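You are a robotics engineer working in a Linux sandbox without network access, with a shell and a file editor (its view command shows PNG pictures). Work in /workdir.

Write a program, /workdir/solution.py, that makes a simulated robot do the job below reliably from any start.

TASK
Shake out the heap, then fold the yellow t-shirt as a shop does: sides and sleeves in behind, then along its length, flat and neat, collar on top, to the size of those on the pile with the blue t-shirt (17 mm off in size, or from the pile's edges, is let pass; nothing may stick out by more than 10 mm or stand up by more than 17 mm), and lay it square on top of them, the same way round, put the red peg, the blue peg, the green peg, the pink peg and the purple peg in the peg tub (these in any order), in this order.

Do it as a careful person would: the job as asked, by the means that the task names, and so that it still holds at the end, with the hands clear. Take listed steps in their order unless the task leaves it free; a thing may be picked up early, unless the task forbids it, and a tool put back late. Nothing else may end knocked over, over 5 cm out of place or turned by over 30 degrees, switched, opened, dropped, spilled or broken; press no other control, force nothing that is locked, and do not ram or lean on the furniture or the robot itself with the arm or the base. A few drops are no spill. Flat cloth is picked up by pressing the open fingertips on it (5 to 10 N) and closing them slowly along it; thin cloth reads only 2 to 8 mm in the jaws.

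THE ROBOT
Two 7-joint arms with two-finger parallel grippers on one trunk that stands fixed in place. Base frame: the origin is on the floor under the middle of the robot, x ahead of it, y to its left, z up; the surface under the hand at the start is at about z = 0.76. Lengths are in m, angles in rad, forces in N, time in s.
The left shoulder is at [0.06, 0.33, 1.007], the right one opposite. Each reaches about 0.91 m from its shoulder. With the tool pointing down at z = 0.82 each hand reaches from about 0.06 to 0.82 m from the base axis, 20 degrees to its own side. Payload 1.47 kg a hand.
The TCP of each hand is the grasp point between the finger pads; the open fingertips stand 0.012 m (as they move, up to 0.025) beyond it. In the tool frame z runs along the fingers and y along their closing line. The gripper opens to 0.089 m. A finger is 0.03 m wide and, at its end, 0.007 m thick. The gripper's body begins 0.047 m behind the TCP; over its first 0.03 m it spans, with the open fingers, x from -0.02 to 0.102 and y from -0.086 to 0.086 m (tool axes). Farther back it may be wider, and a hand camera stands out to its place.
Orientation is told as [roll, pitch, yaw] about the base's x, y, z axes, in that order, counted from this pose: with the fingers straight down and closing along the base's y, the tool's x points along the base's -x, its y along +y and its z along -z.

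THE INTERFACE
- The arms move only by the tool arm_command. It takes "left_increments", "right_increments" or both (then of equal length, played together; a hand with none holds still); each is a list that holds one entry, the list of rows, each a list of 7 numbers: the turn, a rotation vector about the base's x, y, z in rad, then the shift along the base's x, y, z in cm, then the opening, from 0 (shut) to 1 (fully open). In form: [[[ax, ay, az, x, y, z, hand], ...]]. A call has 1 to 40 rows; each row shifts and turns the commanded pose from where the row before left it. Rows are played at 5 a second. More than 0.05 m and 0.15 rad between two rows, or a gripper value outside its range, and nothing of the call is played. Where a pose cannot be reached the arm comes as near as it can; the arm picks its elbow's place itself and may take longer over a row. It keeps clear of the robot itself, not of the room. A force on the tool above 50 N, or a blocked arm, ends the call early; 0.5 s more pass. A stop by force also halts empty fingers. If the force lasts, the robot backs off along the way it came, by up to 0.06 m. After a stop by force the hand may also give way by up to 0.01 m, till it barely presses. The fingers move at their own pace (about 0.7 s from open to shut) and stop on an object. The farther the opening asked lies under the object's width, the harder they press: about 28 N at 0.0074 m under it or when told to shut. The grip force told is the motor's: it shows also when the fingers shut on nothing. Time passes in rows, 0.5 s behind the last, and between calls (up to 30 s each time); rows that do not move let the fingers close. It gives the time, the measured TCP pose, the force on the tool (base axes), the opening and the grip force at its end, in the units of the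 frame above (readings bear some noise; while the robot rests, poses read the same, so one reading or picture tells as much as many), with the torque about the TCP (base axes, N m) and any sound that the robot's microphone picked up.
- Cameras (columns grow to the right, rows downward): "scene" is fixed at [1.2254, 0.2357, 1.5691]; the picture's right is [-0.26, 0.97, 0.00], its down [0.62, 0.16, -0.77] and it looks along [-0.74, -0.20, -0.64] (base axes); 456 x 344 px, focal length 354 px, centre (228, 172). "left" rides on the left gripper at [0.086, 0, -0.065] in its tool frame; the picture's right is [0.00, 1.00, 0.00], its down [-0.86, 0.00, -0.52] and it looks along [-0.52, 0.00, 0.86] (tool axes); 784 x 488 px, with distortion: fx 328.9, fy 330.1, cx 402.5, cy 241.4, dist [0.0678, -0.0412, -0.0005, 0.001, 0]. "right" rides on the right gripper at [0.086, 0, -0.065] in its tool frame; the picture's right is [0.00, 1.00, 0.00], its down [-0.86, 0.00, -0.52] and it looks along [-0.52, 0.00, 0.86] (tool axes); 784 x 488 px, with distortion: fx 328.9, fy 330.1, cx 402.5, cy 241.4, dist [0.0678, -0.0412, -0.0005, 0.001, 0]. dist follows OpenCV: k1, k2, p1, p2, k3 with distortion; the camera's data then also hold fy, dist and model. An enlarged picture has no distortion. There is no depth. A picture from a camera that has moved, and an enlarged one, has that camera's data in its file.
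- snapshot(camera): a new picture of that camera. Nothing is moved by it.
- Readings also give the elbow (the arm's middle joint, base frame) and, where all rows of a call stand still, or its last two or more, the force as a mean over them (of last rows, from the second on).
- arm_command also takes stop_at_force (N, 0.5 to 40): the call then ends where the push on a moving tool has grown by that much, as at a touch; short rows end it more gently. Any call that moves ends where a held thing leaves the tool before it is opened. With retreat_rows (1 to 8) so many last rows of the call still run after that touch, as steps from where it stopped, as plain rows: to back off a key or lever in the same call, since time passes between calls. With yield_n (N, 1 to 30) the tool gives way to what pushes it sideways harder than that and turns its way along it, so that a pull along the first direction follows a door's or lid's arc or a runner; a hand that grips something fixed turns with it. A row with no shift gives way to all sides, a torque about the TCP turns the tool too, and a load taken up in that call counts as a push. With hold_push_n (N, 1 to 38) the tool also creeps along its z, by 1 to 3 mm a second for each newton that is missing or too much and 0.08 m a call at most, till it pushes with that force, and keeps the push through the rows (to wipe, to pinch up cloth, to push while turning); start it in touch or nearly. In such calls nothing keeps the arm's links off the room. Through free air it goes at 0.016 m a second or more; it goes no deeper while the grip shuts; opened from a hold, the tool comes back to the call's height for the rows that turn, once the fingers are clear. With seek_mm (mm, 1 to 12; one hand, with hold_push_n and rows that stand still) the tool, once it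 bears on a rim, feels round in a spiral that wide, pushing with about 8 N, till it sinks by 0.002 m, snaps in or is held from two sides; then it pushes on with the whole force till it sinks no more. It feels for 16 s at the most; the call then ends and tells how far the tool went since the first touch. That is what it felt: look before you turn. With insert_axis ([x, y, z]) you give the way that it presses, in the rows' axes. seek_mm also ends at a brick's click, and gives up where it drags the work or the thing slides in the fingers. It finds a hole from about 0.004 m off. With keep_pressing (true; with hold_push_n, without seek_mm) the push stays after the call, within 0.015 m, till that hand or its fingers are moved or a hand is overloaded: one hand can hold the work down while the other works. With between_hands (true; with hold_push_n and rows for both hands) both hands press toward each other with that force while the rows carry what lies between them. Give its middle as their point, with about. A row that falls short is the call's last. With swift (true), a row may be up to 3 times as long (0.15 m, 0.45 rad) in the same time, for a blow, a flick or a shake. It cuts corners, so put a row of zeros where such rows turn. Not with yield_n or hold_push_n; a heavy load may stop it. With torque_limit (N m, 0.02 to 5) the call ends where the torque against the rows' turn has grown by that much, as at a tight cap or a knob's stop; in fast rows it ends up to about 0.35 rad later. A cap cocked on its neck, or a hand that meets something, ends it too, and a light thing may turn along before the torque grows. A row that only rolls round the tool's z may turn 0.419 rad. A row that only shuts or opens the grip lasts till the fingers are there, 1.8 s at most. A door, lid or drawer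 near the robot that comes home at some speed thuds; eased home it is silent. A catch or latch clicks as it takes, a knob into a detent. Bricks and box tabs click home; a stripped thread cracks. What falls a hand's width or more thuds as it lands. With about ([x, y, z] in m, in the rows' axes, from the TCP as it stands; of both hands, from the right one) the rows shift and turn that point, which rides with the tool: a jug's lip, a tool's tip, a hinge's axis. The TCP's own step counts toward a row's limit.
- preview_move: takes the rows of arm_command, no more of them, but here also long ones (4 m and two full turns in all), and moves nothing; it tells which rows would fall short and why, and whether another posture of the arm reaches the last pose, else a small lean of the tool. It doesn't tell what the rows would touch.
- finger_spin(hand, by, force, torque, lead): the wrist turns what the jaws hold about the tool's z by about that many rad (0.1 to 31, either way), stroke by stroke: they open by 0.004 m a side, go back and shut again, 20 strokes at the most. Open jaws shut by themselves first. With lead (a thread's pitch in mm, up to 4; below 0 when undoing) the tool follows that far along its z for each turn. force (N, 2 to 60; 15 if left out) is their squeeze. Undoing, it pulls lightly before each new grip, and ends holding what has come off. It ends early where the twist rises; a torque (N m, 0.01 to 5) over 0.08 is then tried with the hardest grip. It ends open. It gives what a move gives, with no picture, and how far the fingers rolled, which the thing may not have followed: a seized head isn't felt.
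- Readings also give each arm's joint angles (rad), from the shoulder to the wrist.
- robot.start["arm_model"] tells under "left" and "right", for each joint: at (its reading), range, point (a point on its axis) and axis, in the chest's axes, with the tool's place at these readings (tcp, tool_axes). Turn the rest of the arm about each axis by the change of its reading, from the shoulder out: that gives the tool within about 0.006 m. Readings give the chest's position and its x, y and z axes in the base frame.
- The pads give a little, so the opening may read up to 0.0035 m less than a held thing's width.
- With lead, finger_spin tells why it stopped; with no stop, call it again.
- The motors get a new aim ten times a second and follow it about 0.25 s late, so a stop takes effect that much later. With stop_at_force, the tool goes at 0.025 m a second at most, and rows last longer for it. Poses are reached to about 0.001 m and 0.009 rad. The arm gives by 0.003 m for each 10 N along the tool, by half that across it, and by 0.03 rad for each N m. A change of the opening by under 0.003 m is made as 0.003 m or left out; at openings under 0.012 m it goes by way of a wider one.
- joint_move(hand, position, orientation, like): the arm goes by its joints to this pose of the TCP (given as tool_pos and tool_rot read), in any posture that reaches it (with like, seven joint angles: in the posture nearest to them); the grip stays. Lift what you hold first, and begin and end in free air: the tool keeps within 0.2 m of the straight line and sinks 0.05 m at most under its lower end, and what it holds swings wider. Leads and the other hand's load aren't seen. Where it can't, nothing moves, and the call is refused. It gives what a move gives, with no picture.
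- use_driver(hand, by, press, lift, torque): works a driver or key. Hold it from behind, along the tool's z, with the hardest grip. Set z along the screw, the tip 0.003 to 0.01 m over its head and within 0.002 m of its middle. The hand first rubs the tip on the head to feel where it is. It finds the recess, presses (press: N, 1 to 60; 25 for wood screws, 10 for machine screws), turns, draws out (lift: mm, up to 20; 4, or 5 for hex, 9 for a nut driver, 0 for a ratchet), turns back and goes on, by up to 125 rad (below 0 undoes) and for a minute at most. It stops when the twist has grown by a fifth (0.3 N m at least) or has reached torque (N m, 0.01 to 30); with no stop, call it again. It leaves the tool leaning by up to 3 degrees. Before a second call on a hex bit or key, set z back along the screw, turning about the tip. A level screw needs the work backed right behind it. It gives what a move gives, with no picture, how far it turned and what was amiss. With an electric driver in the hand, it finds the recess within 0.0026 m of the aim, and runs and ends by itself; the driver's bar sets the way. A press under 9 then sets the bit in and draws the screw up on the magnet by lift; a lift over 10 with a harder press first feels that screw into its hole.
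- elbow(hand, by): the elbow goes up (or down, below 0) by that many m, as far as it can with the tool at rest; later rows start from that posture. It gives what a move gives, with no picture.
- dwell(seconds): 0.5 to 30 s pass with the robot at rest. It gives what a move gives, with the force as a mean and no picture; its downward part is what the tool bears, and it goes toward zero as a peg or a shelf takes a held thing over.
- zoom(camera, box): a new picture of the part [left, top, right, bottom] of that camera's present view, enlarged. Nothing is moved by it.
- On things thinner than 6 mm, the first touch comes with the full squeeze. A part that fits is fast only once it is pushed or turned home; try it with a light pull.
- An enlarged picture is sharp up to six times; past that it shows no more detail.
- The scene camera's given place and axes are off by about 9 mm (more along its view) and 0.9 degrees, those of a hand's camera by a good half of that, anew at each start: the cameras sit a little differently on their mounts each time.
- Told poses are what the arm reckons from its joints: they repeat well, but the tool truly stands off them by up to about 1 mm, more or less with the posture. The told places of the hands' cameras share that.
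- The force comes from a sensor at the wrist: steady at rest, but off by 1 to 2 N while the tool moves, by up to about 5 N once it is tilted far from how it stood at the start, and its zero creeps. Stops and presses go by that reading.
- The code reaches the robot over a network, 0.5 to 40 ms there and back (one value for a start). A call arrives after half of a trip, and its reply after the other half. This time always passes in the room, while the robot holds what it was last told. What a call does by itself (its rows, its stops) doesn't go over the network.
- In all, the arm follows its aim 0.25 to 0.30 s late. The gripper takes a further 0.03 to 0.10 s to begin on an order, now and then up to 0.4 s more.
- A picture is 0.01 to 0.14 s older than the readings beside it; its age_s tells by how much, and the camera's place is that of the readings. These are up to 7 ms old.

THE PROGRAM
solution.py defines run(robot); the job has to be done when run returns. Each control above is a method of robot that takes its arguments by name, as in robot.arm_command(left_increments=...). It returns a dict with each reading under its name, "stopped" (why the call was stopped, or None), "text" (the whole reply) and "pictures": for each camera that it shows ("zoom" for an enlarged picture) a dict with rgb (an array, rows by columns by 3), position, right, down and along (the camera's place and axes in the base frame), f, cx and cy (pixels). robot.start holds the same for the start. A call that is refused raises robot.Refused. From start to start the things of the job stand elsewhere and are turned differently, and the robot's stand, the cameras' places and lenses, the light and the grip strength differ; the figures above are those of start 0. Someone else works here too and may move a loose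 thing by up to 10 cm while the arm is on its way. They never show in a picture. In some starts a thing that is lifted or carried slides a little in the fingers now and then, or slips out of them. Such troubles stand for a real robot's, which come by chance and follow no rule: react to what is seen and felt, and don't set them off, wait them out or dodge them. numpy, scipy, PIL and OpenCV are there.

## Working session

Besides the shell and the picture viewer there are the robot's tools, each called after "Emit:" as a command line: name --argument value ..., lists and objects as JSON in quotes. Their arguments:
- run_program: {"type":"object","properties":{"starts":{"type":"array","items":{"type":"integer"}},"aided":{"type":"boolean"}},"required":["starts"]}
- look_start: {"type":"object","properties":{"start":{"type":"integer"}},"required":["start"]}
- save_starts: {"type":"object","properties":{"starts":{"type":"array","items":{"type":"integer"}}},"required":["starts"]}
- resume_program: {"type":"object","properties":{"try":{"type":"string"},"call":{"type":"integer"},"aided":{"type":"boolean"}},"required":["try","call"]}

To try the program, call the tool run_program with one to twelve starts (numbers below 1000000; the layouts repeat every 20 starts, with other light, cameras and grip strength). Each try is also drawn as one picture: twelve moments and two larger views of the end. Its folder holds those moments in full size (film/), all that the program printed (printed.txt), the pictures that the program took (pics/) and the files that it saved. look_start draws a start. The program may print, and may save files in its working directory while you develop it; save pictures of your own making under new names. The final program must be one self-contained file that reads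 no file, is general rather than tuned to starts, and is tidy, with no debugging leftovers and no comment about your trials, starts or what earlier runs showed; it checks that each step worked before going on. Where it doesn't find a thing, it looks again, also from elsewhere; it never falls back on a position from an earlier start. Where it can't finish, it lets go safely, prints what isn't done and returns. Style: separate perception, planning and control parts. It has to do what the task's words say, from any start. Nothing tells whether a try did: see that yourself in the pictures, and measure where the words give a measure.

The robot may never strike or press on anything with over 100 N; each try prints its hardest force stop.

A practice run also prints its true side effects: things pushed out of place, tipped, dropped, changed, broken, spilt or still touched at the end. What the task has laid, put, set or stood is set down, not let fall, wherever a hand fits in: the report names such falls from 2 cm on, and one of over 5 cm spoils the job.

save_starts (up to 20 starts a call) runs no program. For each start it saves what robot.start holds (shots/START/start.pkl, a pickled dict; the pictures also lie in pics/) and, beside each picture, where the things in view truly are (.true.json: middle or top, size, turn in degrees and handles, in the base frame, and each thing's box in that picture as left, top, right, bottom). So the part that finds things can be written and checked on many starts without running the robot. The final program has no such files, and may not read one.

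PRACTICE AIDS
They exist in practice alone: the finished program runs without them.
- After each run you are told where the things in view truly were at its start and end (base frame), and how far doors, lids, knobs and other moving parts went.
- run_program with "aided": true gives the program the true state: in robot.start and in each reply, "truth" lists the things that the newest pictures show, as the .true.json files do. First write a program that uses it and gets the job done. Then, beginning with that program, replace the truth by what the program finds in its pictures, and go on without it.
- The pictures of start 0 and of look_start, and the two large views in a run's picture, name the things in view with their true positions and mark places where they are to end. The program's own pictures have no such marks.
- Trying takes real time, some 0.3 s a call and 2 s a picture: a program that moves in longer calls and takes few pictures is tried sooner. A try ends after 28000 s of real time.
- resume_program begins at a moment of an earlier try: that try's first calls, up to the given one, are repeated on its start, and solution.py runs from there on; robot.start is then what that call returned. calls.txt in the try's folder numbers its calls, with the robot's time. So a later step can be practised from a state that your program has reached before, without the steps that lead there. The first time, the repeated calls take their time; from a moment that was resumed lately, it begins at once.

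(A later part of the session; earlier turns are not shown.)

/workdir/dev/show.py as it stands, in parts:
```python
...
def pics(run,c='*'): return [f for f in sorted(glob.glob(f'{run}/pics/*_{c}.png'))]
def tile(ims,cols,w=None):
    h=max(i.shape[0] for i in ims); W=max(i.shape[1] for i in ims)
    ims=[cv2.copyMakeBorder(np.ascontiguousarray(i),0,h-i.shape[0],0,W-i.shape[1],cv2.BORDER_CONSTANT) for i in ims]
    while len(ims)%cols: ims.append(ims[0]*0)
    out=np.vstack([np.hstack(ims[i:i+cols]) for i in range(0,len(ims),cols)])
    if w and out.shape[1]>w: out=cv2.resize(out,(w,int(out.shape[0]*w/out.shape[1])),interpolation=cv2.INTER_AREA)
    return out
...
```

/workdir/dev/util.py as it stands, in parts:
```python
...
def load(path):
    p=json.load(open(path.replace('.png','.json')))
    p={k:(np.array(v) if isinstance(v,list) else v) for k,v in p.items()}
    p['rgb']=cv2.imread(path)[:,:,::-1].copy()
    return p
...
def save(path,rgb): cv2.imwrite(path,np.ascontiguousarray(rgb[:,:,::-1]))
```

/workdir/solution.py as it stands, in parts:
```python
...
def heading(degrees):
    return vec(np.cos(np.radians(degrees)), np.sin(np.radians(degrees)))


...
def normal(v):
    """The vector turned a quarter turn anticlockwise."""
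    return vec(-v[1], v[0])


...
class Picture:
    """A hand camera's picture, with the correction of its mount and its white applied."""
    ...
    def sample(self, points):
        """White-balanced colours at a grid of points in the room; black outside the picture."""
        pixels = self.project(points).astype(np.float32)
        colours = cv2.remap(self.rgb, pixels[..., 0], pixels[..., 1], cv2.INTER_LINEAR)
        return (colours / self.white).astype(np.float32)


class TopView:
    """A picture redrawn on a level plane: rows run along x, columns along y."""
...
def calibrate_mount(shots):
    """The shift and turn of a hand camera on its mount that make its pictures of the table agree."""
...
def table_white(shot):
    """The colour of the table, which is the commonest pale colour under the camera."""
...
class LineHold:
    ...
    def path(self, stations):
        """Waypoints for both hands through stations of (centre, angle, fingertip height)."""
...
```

View /tmp/a.png

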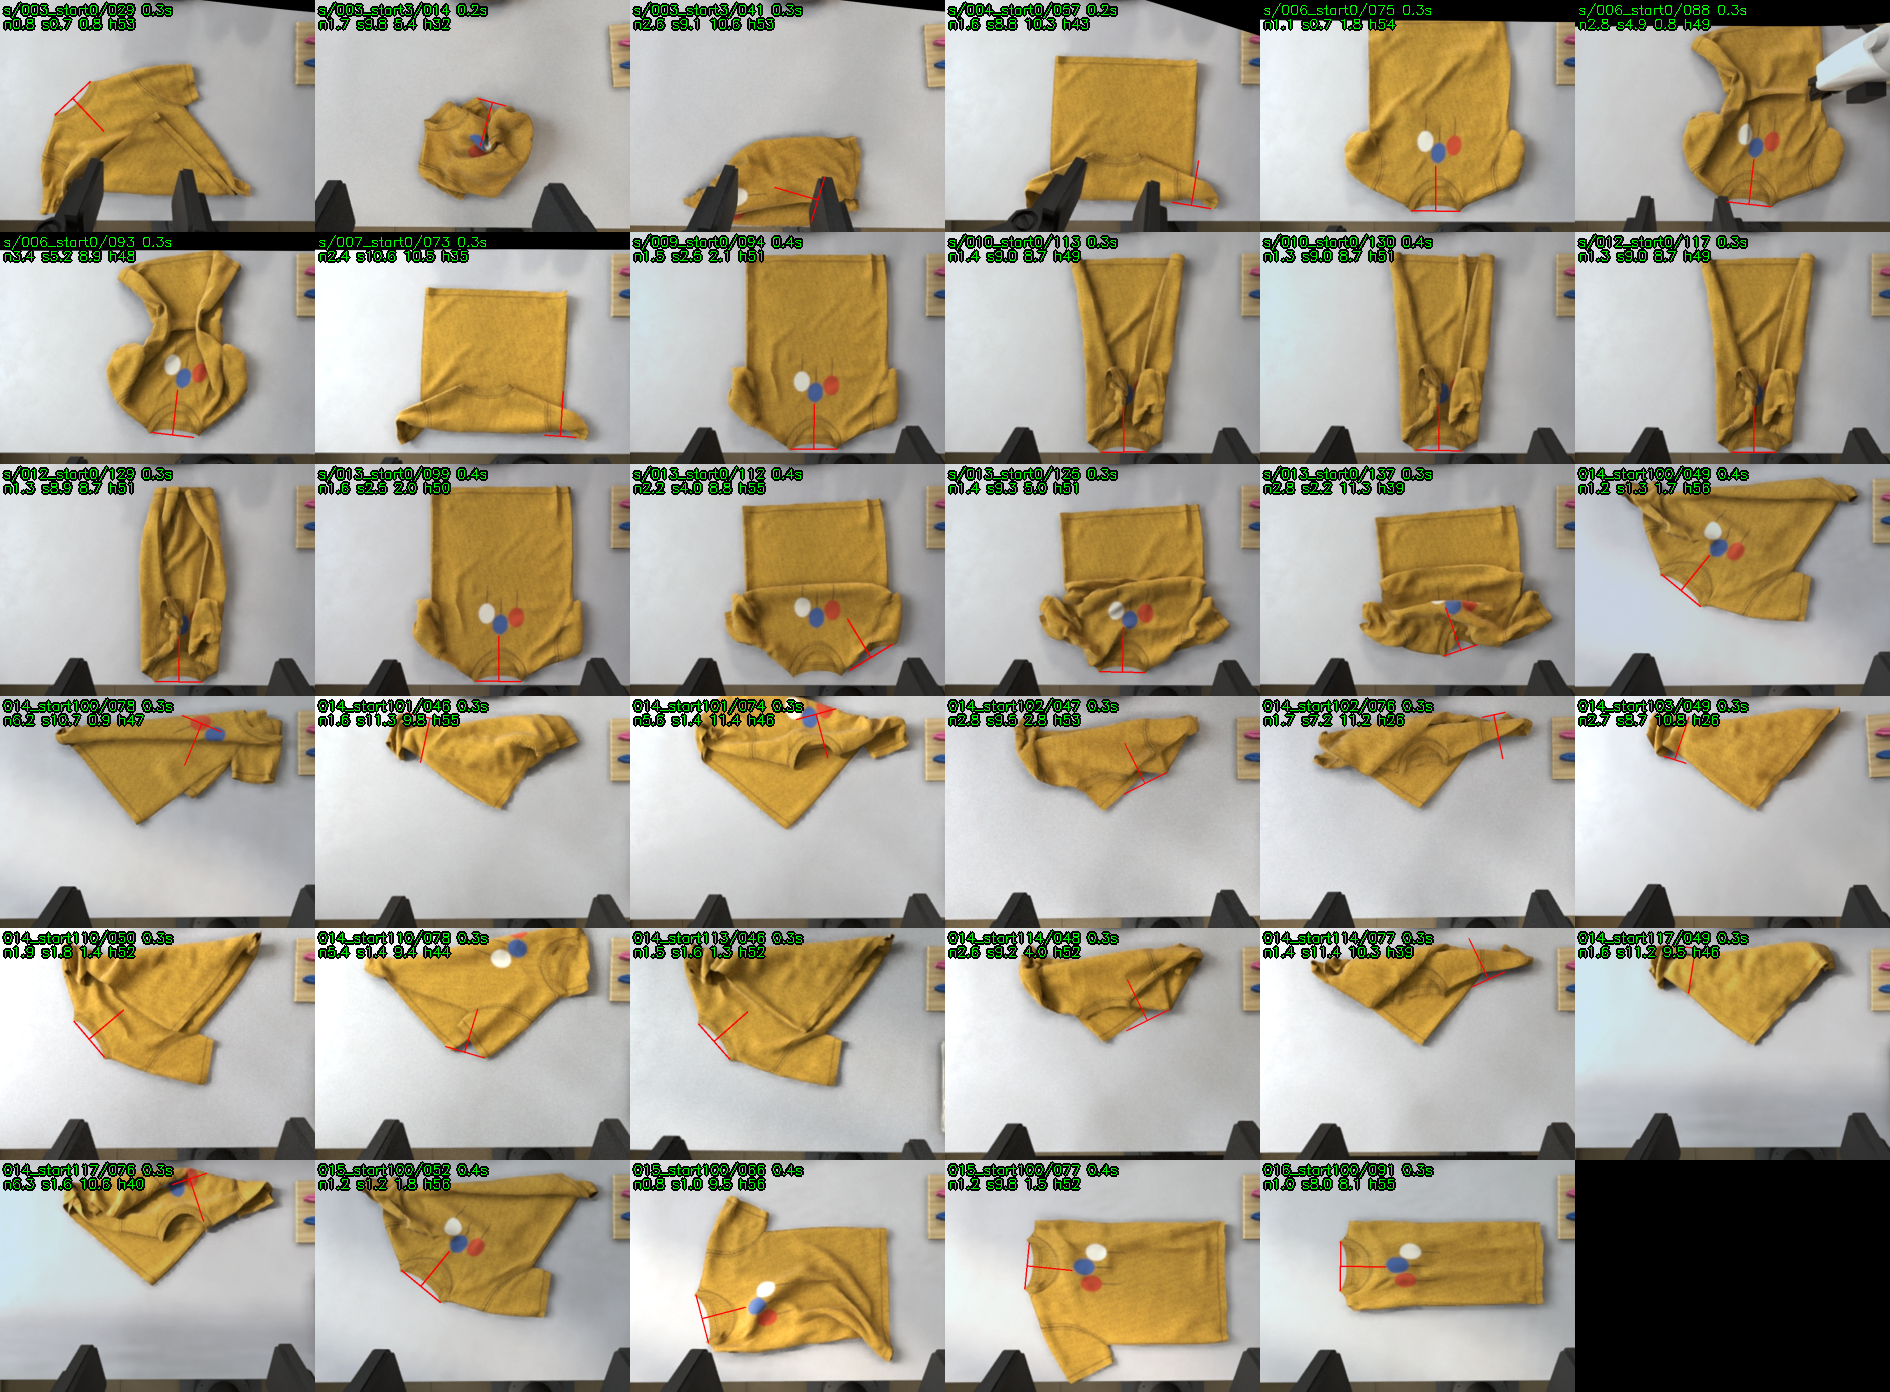

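```bash
cd /workdir; rm -f /tmp/a.png; python3 -c "
from dev.vv import *
ims=[]
for s,n in ((100,'017'),(102,'017'),(114,'017'),(117,'017')):
    r=f'/workdir/runs/014_start{s}'
    f=[f for f in pics(r,'right')][4]; print(f,load(f)['position'])
    d=0.1*(s==114)
    ims.append(top(f,(0.29-d,0.80-d,-0.48,-0.02,0.00075),z=0.785))
f=pics('/workdir/runs/014_start100','right')[3]; print(f,load(f)['position']); ims.append(top(f,(0.29,0.80,-0.48,-0.02,0.00075),z=0.785))
f=pics('/workdir/runs/014_start100','right')[2]; print(f,load(f)['position']); ims.append(top(f,(0.29,0.80,-0.48,-0.02,0.00075),z=0.785))
save('/tmp/a.png',tile(ims,3,1900))"
```

```text
/workdir/runs/014_start100/pics/017_right.png [ 0.4497 -0.2012  1.2599]
/workdir/runs/014_start102/pics/017_right.png [ 0.4508 -0.1988  1.2602]
/workdir/runs/014_start114/pics/017_right.png [ 0.4509 -0.1996  1.26  ]
/workdir/runs/014_start117/pics/019_right.png [ 0.4504 -0.2016  1.2599]
/workdir/runs/014_start100/pics/012_right.png [ 0.5996 -0.1705  1.121 ]
/workdir/runs/014_start100/pics/008_right.png [ 0.4484 -0.2815  1.2314]
```

View /tmp/a.png

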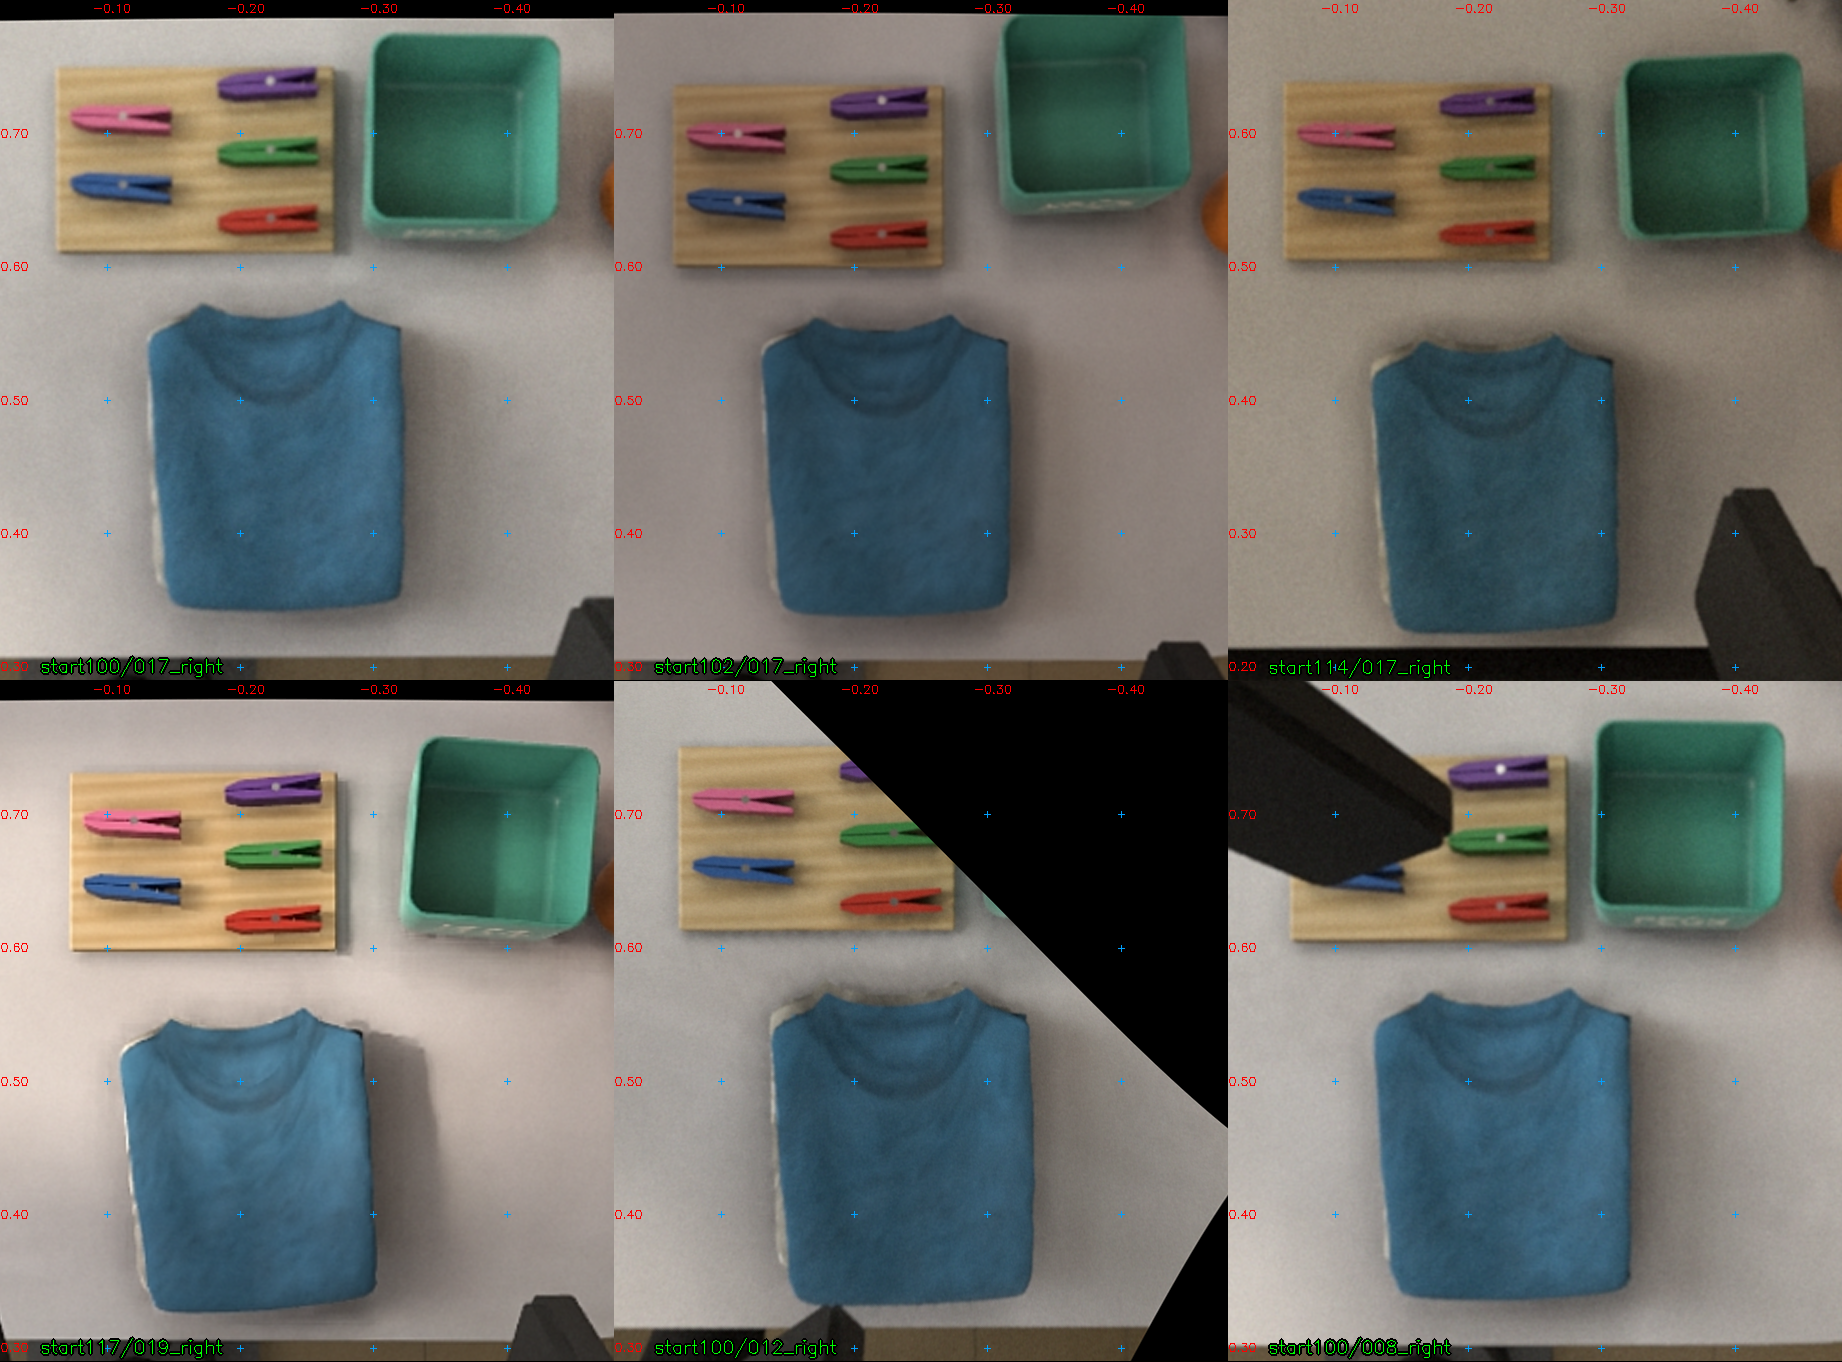

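```bash
cd /workdir; cat > /tmp/c.py <<'E'
import sys,re; sys.path.insert(0,'/workdir')
from dev.vv import *
import solution as S
np.set_printoptions(precision=2,suppress=True,linewidth=200)
rows={}
for s in (100,101,102,103,110,113,114,117):
    r=f'/workdir/runs/014_start{s}'
    fs=pics(r,'right'); shots=[load(f) for f in fs[1:5]]
    mount=S.calibrate_mount(shots); white=S.table_white(shots[-1]); pic=S.Picture(shots[-1],mount,white)
    T={}
    for l in open(r+'/truth.jsonl'):
        for t in json.loads(l)['truth']: T.setdefault(t['name'],t)
    errs=[]
    for n,t in T.items():
        if n.endswith(' peg'):
            c=np.array(t['centre']); ax=S.heading(t['yaw']); 
            P=np.array([[[*(c[:2]+ax*a+S.normal(ax)*b),0.779] for a in np.linspace(0.008,0.022,6) for b in (-0.005,-0.003,0.003,0.005)]])
            rows.setdefault(n,[]).append(np.median(pic.sample(P)[0],0))
        if n=='peg tub':
            c=np.array(t.get('centre',t.get('top'))); v=S.TopView(pic,c[:2]-0.05,c[:2]+0.05,0.8); col=v.colours.reshape(-1,3); o=np.argsort(col[:,1])
            rows.setdefault('tub dark',[]).append(col[o[:1500]].mean(0)); rows.setdefault('tub light',[]).append(col[o[-1500:]].mean(0))
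        if 'blue t' in n:
            c=np.array(t['centre']); v=S.TopView(pic,c[:2]-0.07,c[:2]+0.07,0.8); rows.setdefault(n,[]).append(np.median(v.colours.reshape(-1,3),0))
        if 'board' in n:
            c=np.array(t['centre']); v=S.TopView(pic,c[:2]-0.05,c[:2]+0.05,0.768); rows.setdefault(n,[]).append(np.median(v.colours.reshape(-1,3),0))
    if s==100: print(T['red peg'],T['peg tub'])
for n,v in rows.items():
    v=np.array(v,np.float32); h=cv2.cvtColor(v[None],cv2.COLOR_RGB2HSV)[0]
    print(n,'H',h[:,0].round(0),'S',h[:,1],'V',h[:,2])
E
python3 /tmp/c.py
```

```text
{'name': 'red peg', 'centre': [0.628, -0.219, 0.774], 'size': [0.074, 0.017, 0.012], 'yaw': 93.0, 'tilt': 0, 'foot_top_z': [0.768, 0.78]} {'name': 'peg tub', 'top': [0.677, -0.353, 0.764], 'size': [0.114, 0.114], 'yaw': -91.0}
red peg H [5. 5. 5. 6. 5. 6. 6. 5.] S [0.73 0.75 0.71 0.73 0.71 0.74 0.74 0.72] V [0.89 0.88 0.91 0.95 0.91 0.8  0.88 0.9 ]
tub dark H [160. 158. 161. 149. 157. 159. 161. 161.] S [0.48 0.48 0.49 0.46 0.48 0.52 0.5  0.49] V [0.37 0.36 0.46 0.34 0.32 0.29 0.34 0.29]
tub light H [165. 165. 165. 165. 165. 165. 166. 165.] S [0.49 0.48 0.5  0.49 0.49 0.48 0.48 0.5 ] V [0.69 0.74 0.7  0.65 0.67 0.72 0.69 0.7 ]
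blue peg H [218. 218. 218. 218. 217. 216. 218. 216.] S [0.62 0.61 0.57 0.58 0.59 0.59 0.6  0.63] V [0.74 0.74 0.75 0.8  0.8  0.68 0.73 0.81]
green peg H [127. 125. 123. 118. 125. 126. 123. 124.] S [0.5  0.51 0.44 0.43 0.46 0.5  0.48 0.46] V [0.68 0.64 0.72 0.73 0.71 0.62 0.65 0.68]
pink peg H [338. 338. 340. 338. 340. 343. 340. 336.] S [0.49 0.49 0.46 0.45 0.46 0.46 0.48 0.47] V [0.97 0.98 1.07 1.1  1.14 0.96 1.04 1.11]
purple peg H [269. 271. 270. 275. 271. 272. 271. 269.] S [0.47 0.51 0.44 0.4  0.46 0.48 0.5  0.54] V [0.7  0.7  0.79 0.76 0.76 0.65 0.7  0.67]
folded blue t-shirt H [204. 203. 204. 203. 204. 203. 204. 204.] S [0.54 0.52 0.54 0.52 0.54 0.51 0.53 0.53] V [0.67 0.7  0.69 0.69 0.69 0.7  0.66 0.66]
little wooden board H [36. 36. 32. 35. 33. 35. 34. 35.] S [0.34 0.35 0.36 0.36 0.36 0.36 0.36 0.36] V [0.94 0.92 0.87 0.91 0.91 0.82 0.85 0.95]
```

```bash
cd /workdir; ls -la . src dev; cat src/a_head.py src/b_see.py
```

```text
.:
total 72
drwxr-xr-x  9 agent agent  4096 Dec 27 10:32 .
drwxr-xr-x 22 root  root   4096 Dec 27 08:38 ..
drwxr-xr-x  2 agent agent  4096 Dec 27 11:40 __pycache__
drwxr-xr-x  2 agent agent  4096 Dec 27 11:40 dev
drwxr-xr-x  2 agent agent  4096 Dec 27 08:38 pics
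drwxr-xr-x 24 agent agent  4096 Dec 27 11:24 runs
drwxr-xr-x 42 agent agent  4096 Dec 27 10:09 shots
-rw-r--r--  1 agent agent 35735 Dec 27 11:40 solution.py
drwxr-xr-x  2 agent agent  4096 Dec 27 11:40 src
drwxr-xr-x  3 agent agent  4096 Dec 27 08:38 start0

dev:
total 80
drwxr-xr-x 2 agent agent  4096 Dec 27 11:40 .
drwxr-xr-x 9 agent agent  4096 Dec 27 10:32 ..
-rwxr-xr-x 1 agent agent   227 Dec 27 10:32 build.sh
-rw-r--r-- 1 agent agent  1601 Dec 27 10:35 harness.py
-rw-r--r-- 1 agent agent  1521 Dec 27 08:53 kin.py
-rw-r--r-- 1 agent agent 10183 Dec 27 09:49 lib0.py
-rw-r--r-- 1 agent agent  3136 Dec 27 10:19 lib1.py
-rw-r--r-- 1 agent agent  4955 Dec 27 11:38 mock.py
-rw-r--r-- 1 agent agent  1214 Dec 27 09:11 show.py
-rw-r--r-- 1 agent agent  1571 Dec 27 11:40 t_collar.py
-rw-r--r-- 1 agent agent  1688 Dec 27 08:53 util.py
-rwxr-xr-x 1 agent agent   189 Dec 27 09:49 v.sh
-rw-r--r-- 1 agent agent   376 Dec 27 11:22 vv.py
-rw-r--r-- 1 agent agent  1458 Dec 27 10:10 x1.py
-rw-r--r-- 1 agent agent   730 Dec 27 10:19 x2.py
-rw-r--r-- 1 agent agent   761 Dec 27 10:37 y1.py
-rw-r--r-- 1 agent agent  3806 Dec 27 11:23 y2.py

src:
total 52
drwxr-xr-x 2 agent agent 4096 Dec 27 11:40 .
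drwxr-xr-x 9 agent agent 4096 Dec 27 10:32 ..
-rw-r--r-- 1 agent agent 1324 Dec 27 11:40 a_head.py
-rw-r--r-- 1 agent agent 9597 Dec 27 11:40 b_see.py
-rw-r--r-- 1 agent agent 2739 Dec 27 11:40 c_shirt.py
-rw-r--r-- 1 agent agent 6353 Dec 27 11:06 d_plan.py
-rw-r--r-- 1 agent agent 6784 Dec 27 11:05 f_move.py
-rw-r--r-- 1 agent agent 7337 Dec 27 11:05 h_job.py
"""Shake out and fold the yellow t-shirt, lay it on the pile, then put the pegs in the tub."""
import itertools
from collections import namedtuple

import cv2
import numpy as np
from scipy import ndimage
from scipy.optimize import least_squares
from scipy.spatial.transform import Rotation

TABLE_Z = 0.76
HANDS = ('left', 'right')
SIDE = {'left': 1, 'right': -1}
SHOULDER = {'left': np.array([0.06, 0.33, 1.007]), 'right': np.array([0.06, -0.33, 1.007])}
FULL_GAP = 0.089
CAMERA_MOUNT = np.array([0.086, 0.0, -0.065])
CAMERA_TILT = 31.0
TOOL_DOWN = np.diag([-1.0, 1.0, -1.0])

# The cut of the t-shirt.
NECK_HALF = 0.053
BODY_HALF = 0.157
BODY_LENGTH = 0.43
SLEEVE_REACH = 0.245


class Trouble(Exception):
    """A step did not go as planned."""


def vec(*values):
    return np.array(values, float)


def norm(v):
    return float(np.linalg.norm(v))


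def unit(v):
    return np.asarray(v, float) / (norm(v) + 1e-12)


def heading(degrees):
    return vec(np.cos(np.radians(degrees)), np.sin(np.radians(degrees)))


def bearing(v):
    return float(np.degrees(np.arctan2(v[1], v[0])))


def normal(v):
    """The vector turned a quarter turn anticlockwise."""
    return vec(-v[1], v[0])


def nearest_angle(angle, reference, period=360.0):
    return reference + (angle - reference + period / 2) % period - period / 2


# ---------------------------------------------------------------- perception: cameras


class Picture:
    """A hand camera's picture, with the correction of its mount and its white applied."""

    def __init__(self, data, mount=np.zeros(6), white=np.ones(3)):
        self.rgb = np.ascontiguousarray(data['rgb'], np.uint8)
        self.white = white
        axes = np.array([data['right'], data['down'], data['along']], float).T
        self.origin = np.array(data['position'], float) + axes @ mount[:3]
        self.axes = axes @ Rotation.from_rotvec(mount[3:]).as_matrix()
        self.lens = np.array([[data['f'], 0, data['cx'] - 0.5],
                              [0, data.get('fy', data['f']), data['cy'] - 0.5], [0, 0, 1]])
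        self.dist = np.array(data.get('dist', np.zeros(5)), float)

    def project(self, points):
        local = (np.asarray(points, float) - self.origin) @ self.axes
        depth = np.maximum(local[..., 2], 1e-3)
        x, y = local[..., 0] / depth, local[..., 1] / depth
        r2 = x * x + y * y
        k1, k2, p1, p2, k3 = self.dist
        radial = 1 + r2 * (k1 + r2 * (k2 + r2 * k3))
        u = self.lens[0, 0] * (x * radial + 2 * p1 * x * y + p2 * (r2 + 2 * x * x)) + self.lens[0, 2]
        v = self.lens[1, 1] * (y * radial + p1 * (r2 + 2 * y * y) + 2 * p2 * x * y) + self.lens[1, 2]
        return np.where((r2 < 2.3)[..., None], np.stack([u, v], -1), -1e4)

    def local_rays(self, pixels):
        flat = cv2.undistortPoints(np.asarray(pixels, float).reshape(-1, 1, 2), self.lens, self.dist)
        rays = np.c_[flat.reshape(-1, 2), np.ones(len(flat))]
        return rays / np.linalg.norm(rays, axis=1)[:, None]

    def sample(self, points):
        """White-balanced colours at a grid of points in the room; black outside the picture."""
        pixels = self.project(points).astype(np.float32)
        colours = cv2.remap(self.rgb, pixels[..., 0], pixels[..., 1], cv2.INTER_LINEAR)
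        return (colours / self.white).astype(np.float32)


class TopView:
    """A picture redrawn on a level plane: rows run along x, columns along y."""

    def __init__(self, picture, low, high, z=TABLE_Z, step=0.001):
        self.low, self.step, self.z = np.asarray(low, float), step, z
        self.x, self.y = np.meshgrid(np.arange(low[0], high[0], step),
                                     np.arange(low[1], high[1], step), indexing='ij')
        self.colours = picture.sample(np.stack([self.x, self.y, np.full_like(self.x, z)], -1))

    def outline(self, mask):
        """The anticlockwise outer contour of a one-piece mask, in metres."""
        contours, _ = cv2.findContours(mask.astype(np.uint8), cv2.RETR_EXTERNAL, cv2.CHAIN_APPROX_NONE)
        points = self.low + self.step * max(contours, key=cv2.contourArea)[:, 0, ::-1]
        return points if cv2.contourArea(points.astype(np.float32), True) > 0 else points[::-1]

    def at(self, image, points):
        index = (np.asarray(points) - self.low) / self.step
        return ndimage.map_coordinates(image, np.moveaxis(index, -1, 0), order=1, mode='nearest')


def closest_approach(origin_a, rays_a, origin_b, rays_b):
    """Where pairs of unit rays come nearest: the midpoints and the signed gaps."""
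    base = origin_b - origin_a
    cross = np.cross(rays_a, rays_b)
    square = np.maximum((cross ** 2).sum(-1), 1e-12)
    along_a = (np.cross(base, rays_b) * cross).sum(-1) / square
    along_b = (np.cross(base, rays_a) * cross).sum(-1) / square
    middle = (origin_a + rays_a * along_a[..., None] + origin_b + rays_b * along_b[..., None]) / 2
    return middle, (base * cross).sum(-1) / np.sqrt(square)


def calibrate_mount(shots):
    """The shift and turn of a hand camera on its mount that make its pictures of the table agree."""
    pictures = [Picture(shot) for shot in shots]
    sift = cv2.SIFT_create(nfeatures=2500, contrastThreshold=0.015)
    features = [sift.detectAndCompute(cv2.cvtColor(p.rgb, cv2.COLOR_RGB2GRAY), None) for p in pictures]
    pairs = []
    for i, j in itertools.combinations(range(len(shots)), 2):
        if min(len(features[i][0]), len(features[j][0])) < 10:
            continue
        matches = [best for best, second in cv2.BFMatcher().knnMatch(features[i][1], features[j][1], k=2)
                   if best.distance < 0.75 * second.distance]
        if not matches:
            continue
        a, b = pictures[i], pictures[j]
        rays_a = a.local_rays([features[i][0][m.queryIdx].pt for m in matches])
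        rays_b = b.local_rays([features[j][0][m.trainIdx].pt for m in matches])
        points, gaps = closest_approach(a.origin, rays_a @ a.axes.T, b.origin, rays_b @ b.axes.T)
        good = (np.abs(gaps) < 0.03) & (np.abs(points[:, 2] - TABLE_Z - 0.04) < 0.11)
        pairs.append((i, j, rays_a[good], rays_b[good]))

    def residuals(scaled):
        placed = [Picture(shot, scaled * spread) for shot in shots]
        gaps = [closest_approach(placed[i].origin, rays_a @ placed[i].axes.T,
                                 placed[j].origin, rays_b @ placed[j].axes.T)[1]
                for i, j, rays_a, rays_b in pairs]
        return np.concatenate([np.concatenate(gaps) / tolerance, scaled])

    spread = vec(0.004, 0.004, 0.004, 0.007, 0.007, 0.007)
    scaled = np.zeros(6)
    if sum(len(pair[2]) for pair in pairs) >= 25:
        for tolerance in (0.004, 0.0015, 0.0007):
            scaled = least_squares(residuals, scaled, loss='cauchy').x
    return scaled * spread


def table_white(shot):
    """The colour of the table, which is the commonest pale colour under the camera."""
    picture = Picture(shot)
    centre = picture.origin[:2]
    colours = TopView(picture, centre - (0.1, 0.25), centre + (0.25, 0.25), step=0.004).colours.reshape(-1, 3)
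    pale = colours[(colours.min(1) > 0.62 * colours.max(1)) & (colours.max(1) > 60)]
    bright = pale[pale[:, 1] >= np.percentile(pale[:, 1], 30)]
    return np.median(bright, 0)


# ---------------------------------------------------------------- perception: colours


def is_yellow(colours):
    red, green, blue = np.moveaxis(colours + 0.004, -1, 0)
    return (red > 0.16) & (blue < 0.72 * green) & (blue < 0.56 * red) & (green > 0.58 * red) & (green < 0.93 * red)


def is_table(colours):
    return (colours.min(-1) > 0.82 * colours.max(-1)) & (colours[..., 1] > 0.45)


def pieces(mask, least=1):
    """The connected pieces of a mask, largest first."""
    count, labels, stats, _ = cv2.connectedComponentsWithStats(mask.astype(np.uint8), connectivity=4)
    order = sorted(range(1, count), key=lambda i: -stats[i, cv2.CC_STAT_AREA])
    return [labels == i for i in order if stats[i, cv2.CC_STAT_AREA] >= least]


def opened(mask, size):
    kernel = cv2.getStructuringElement(cv2.MORPH_ELLIPSE, (size, size))
    return cv2.morphologyEx(mask.astype(np.uint8), cv2.MORPH_OPEN, kernel) > 0


# ---------------------------------------------------------------- perception: table and shirt


def find_table_edge(picture):
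    """The x of the table's near edge in front of the left arm."""
    view = TopView(picture, (0.1, 0.0), (0.6, 0.45), step=0.002)
    found = pieces(opened(is_table(view.colours), 5), 5000)
    if not found:
        raise Trouble('the table is not in view')
    seen = found[0].any(0)
    return float(np.median(view.x[found[0].argmax(0)[seen], 0]))


class Cloth:
    """The yellow shirt as it lies on the table."""

    def __init__(self, picture, edge, z=TABLE_Z + 0.004):
        self.view = view = TopView(picture, (edge - 0.02, -0.42), (edge + 0.495, 0.78), z)
        self.yellow = opened(is_yellow(view.colours), 3)
        found = pieces(self.yellow, 4000)
        if not found:
            raise Trouble('the yellow t-shirt is not in view')
        vivid = view.colours[..., 2] < 0.42 * view.colours[..., 0]
        self.mask = ndimage.binary_fill_holes(max(found, key=lambda piece: (piece & vivid).sum()))
        self.outline = view.outline(self.mask)
        self.depth = view.step * (ndimage.distance_transform_edt(self.mask) - ndimage.distance_transform_edt(~self.mask))
        self.area = self.mask.sum() * view.step ** 2
        self.centre = vec(view.x[self.mask].mean(), view.y[self.mask].mean())

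    def depth_at(self, points):
        """How far points lie inside the outline; below zero outside it."""
        return self.view.at(self.depth, points)

    def extreme(self, direction):
        return self.outline[np.argmax(self.outline @ direction)]

    def within(self, tip, depth):
        """The point that far inside the cloth from a point of its outline."""
        near = self.mask & (np.hypot(self.view.x - tip[0], self.view.y - tip[1]) < 2 * depth)
        return tip + depth * unit(vec(self.view.x[near].mean(), self.view.y[near].mean()) - tip)


def find_low_end(picture, holder):
    """The ray from the camera to the lowest end of the cloth that hangs from a point."""
    across = normal(unit(holder[:2] - picture.origin[:2]))
    heights, offsets = np.meshgrid(np.arange(holder[2] - 0.62, holder[2] - 0.05, 0.0015),
                                   np.arange(-0.11, 0.11, 0.0015), indexing='ij')
    points = np.dstack([holder[:2] + offsets[..., None] * across, heights])
    colours = picture.sample(points)
    found = pieces(opened(is_yellow(colours) & (colours[..., 2] < 0.45 * colours[..., 0]), 3), 150)
    if not found:
        return None
    cloth = max(found[:3], key=lambda piece: (heights[piece] - heights.min()).sum())
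    lowest = heights[cloth].min()
    end = points[cloth & (heights < lowest + 0.03)].mean(0)
    end[2] = lowest
    return unit(end - picture.origin)
```

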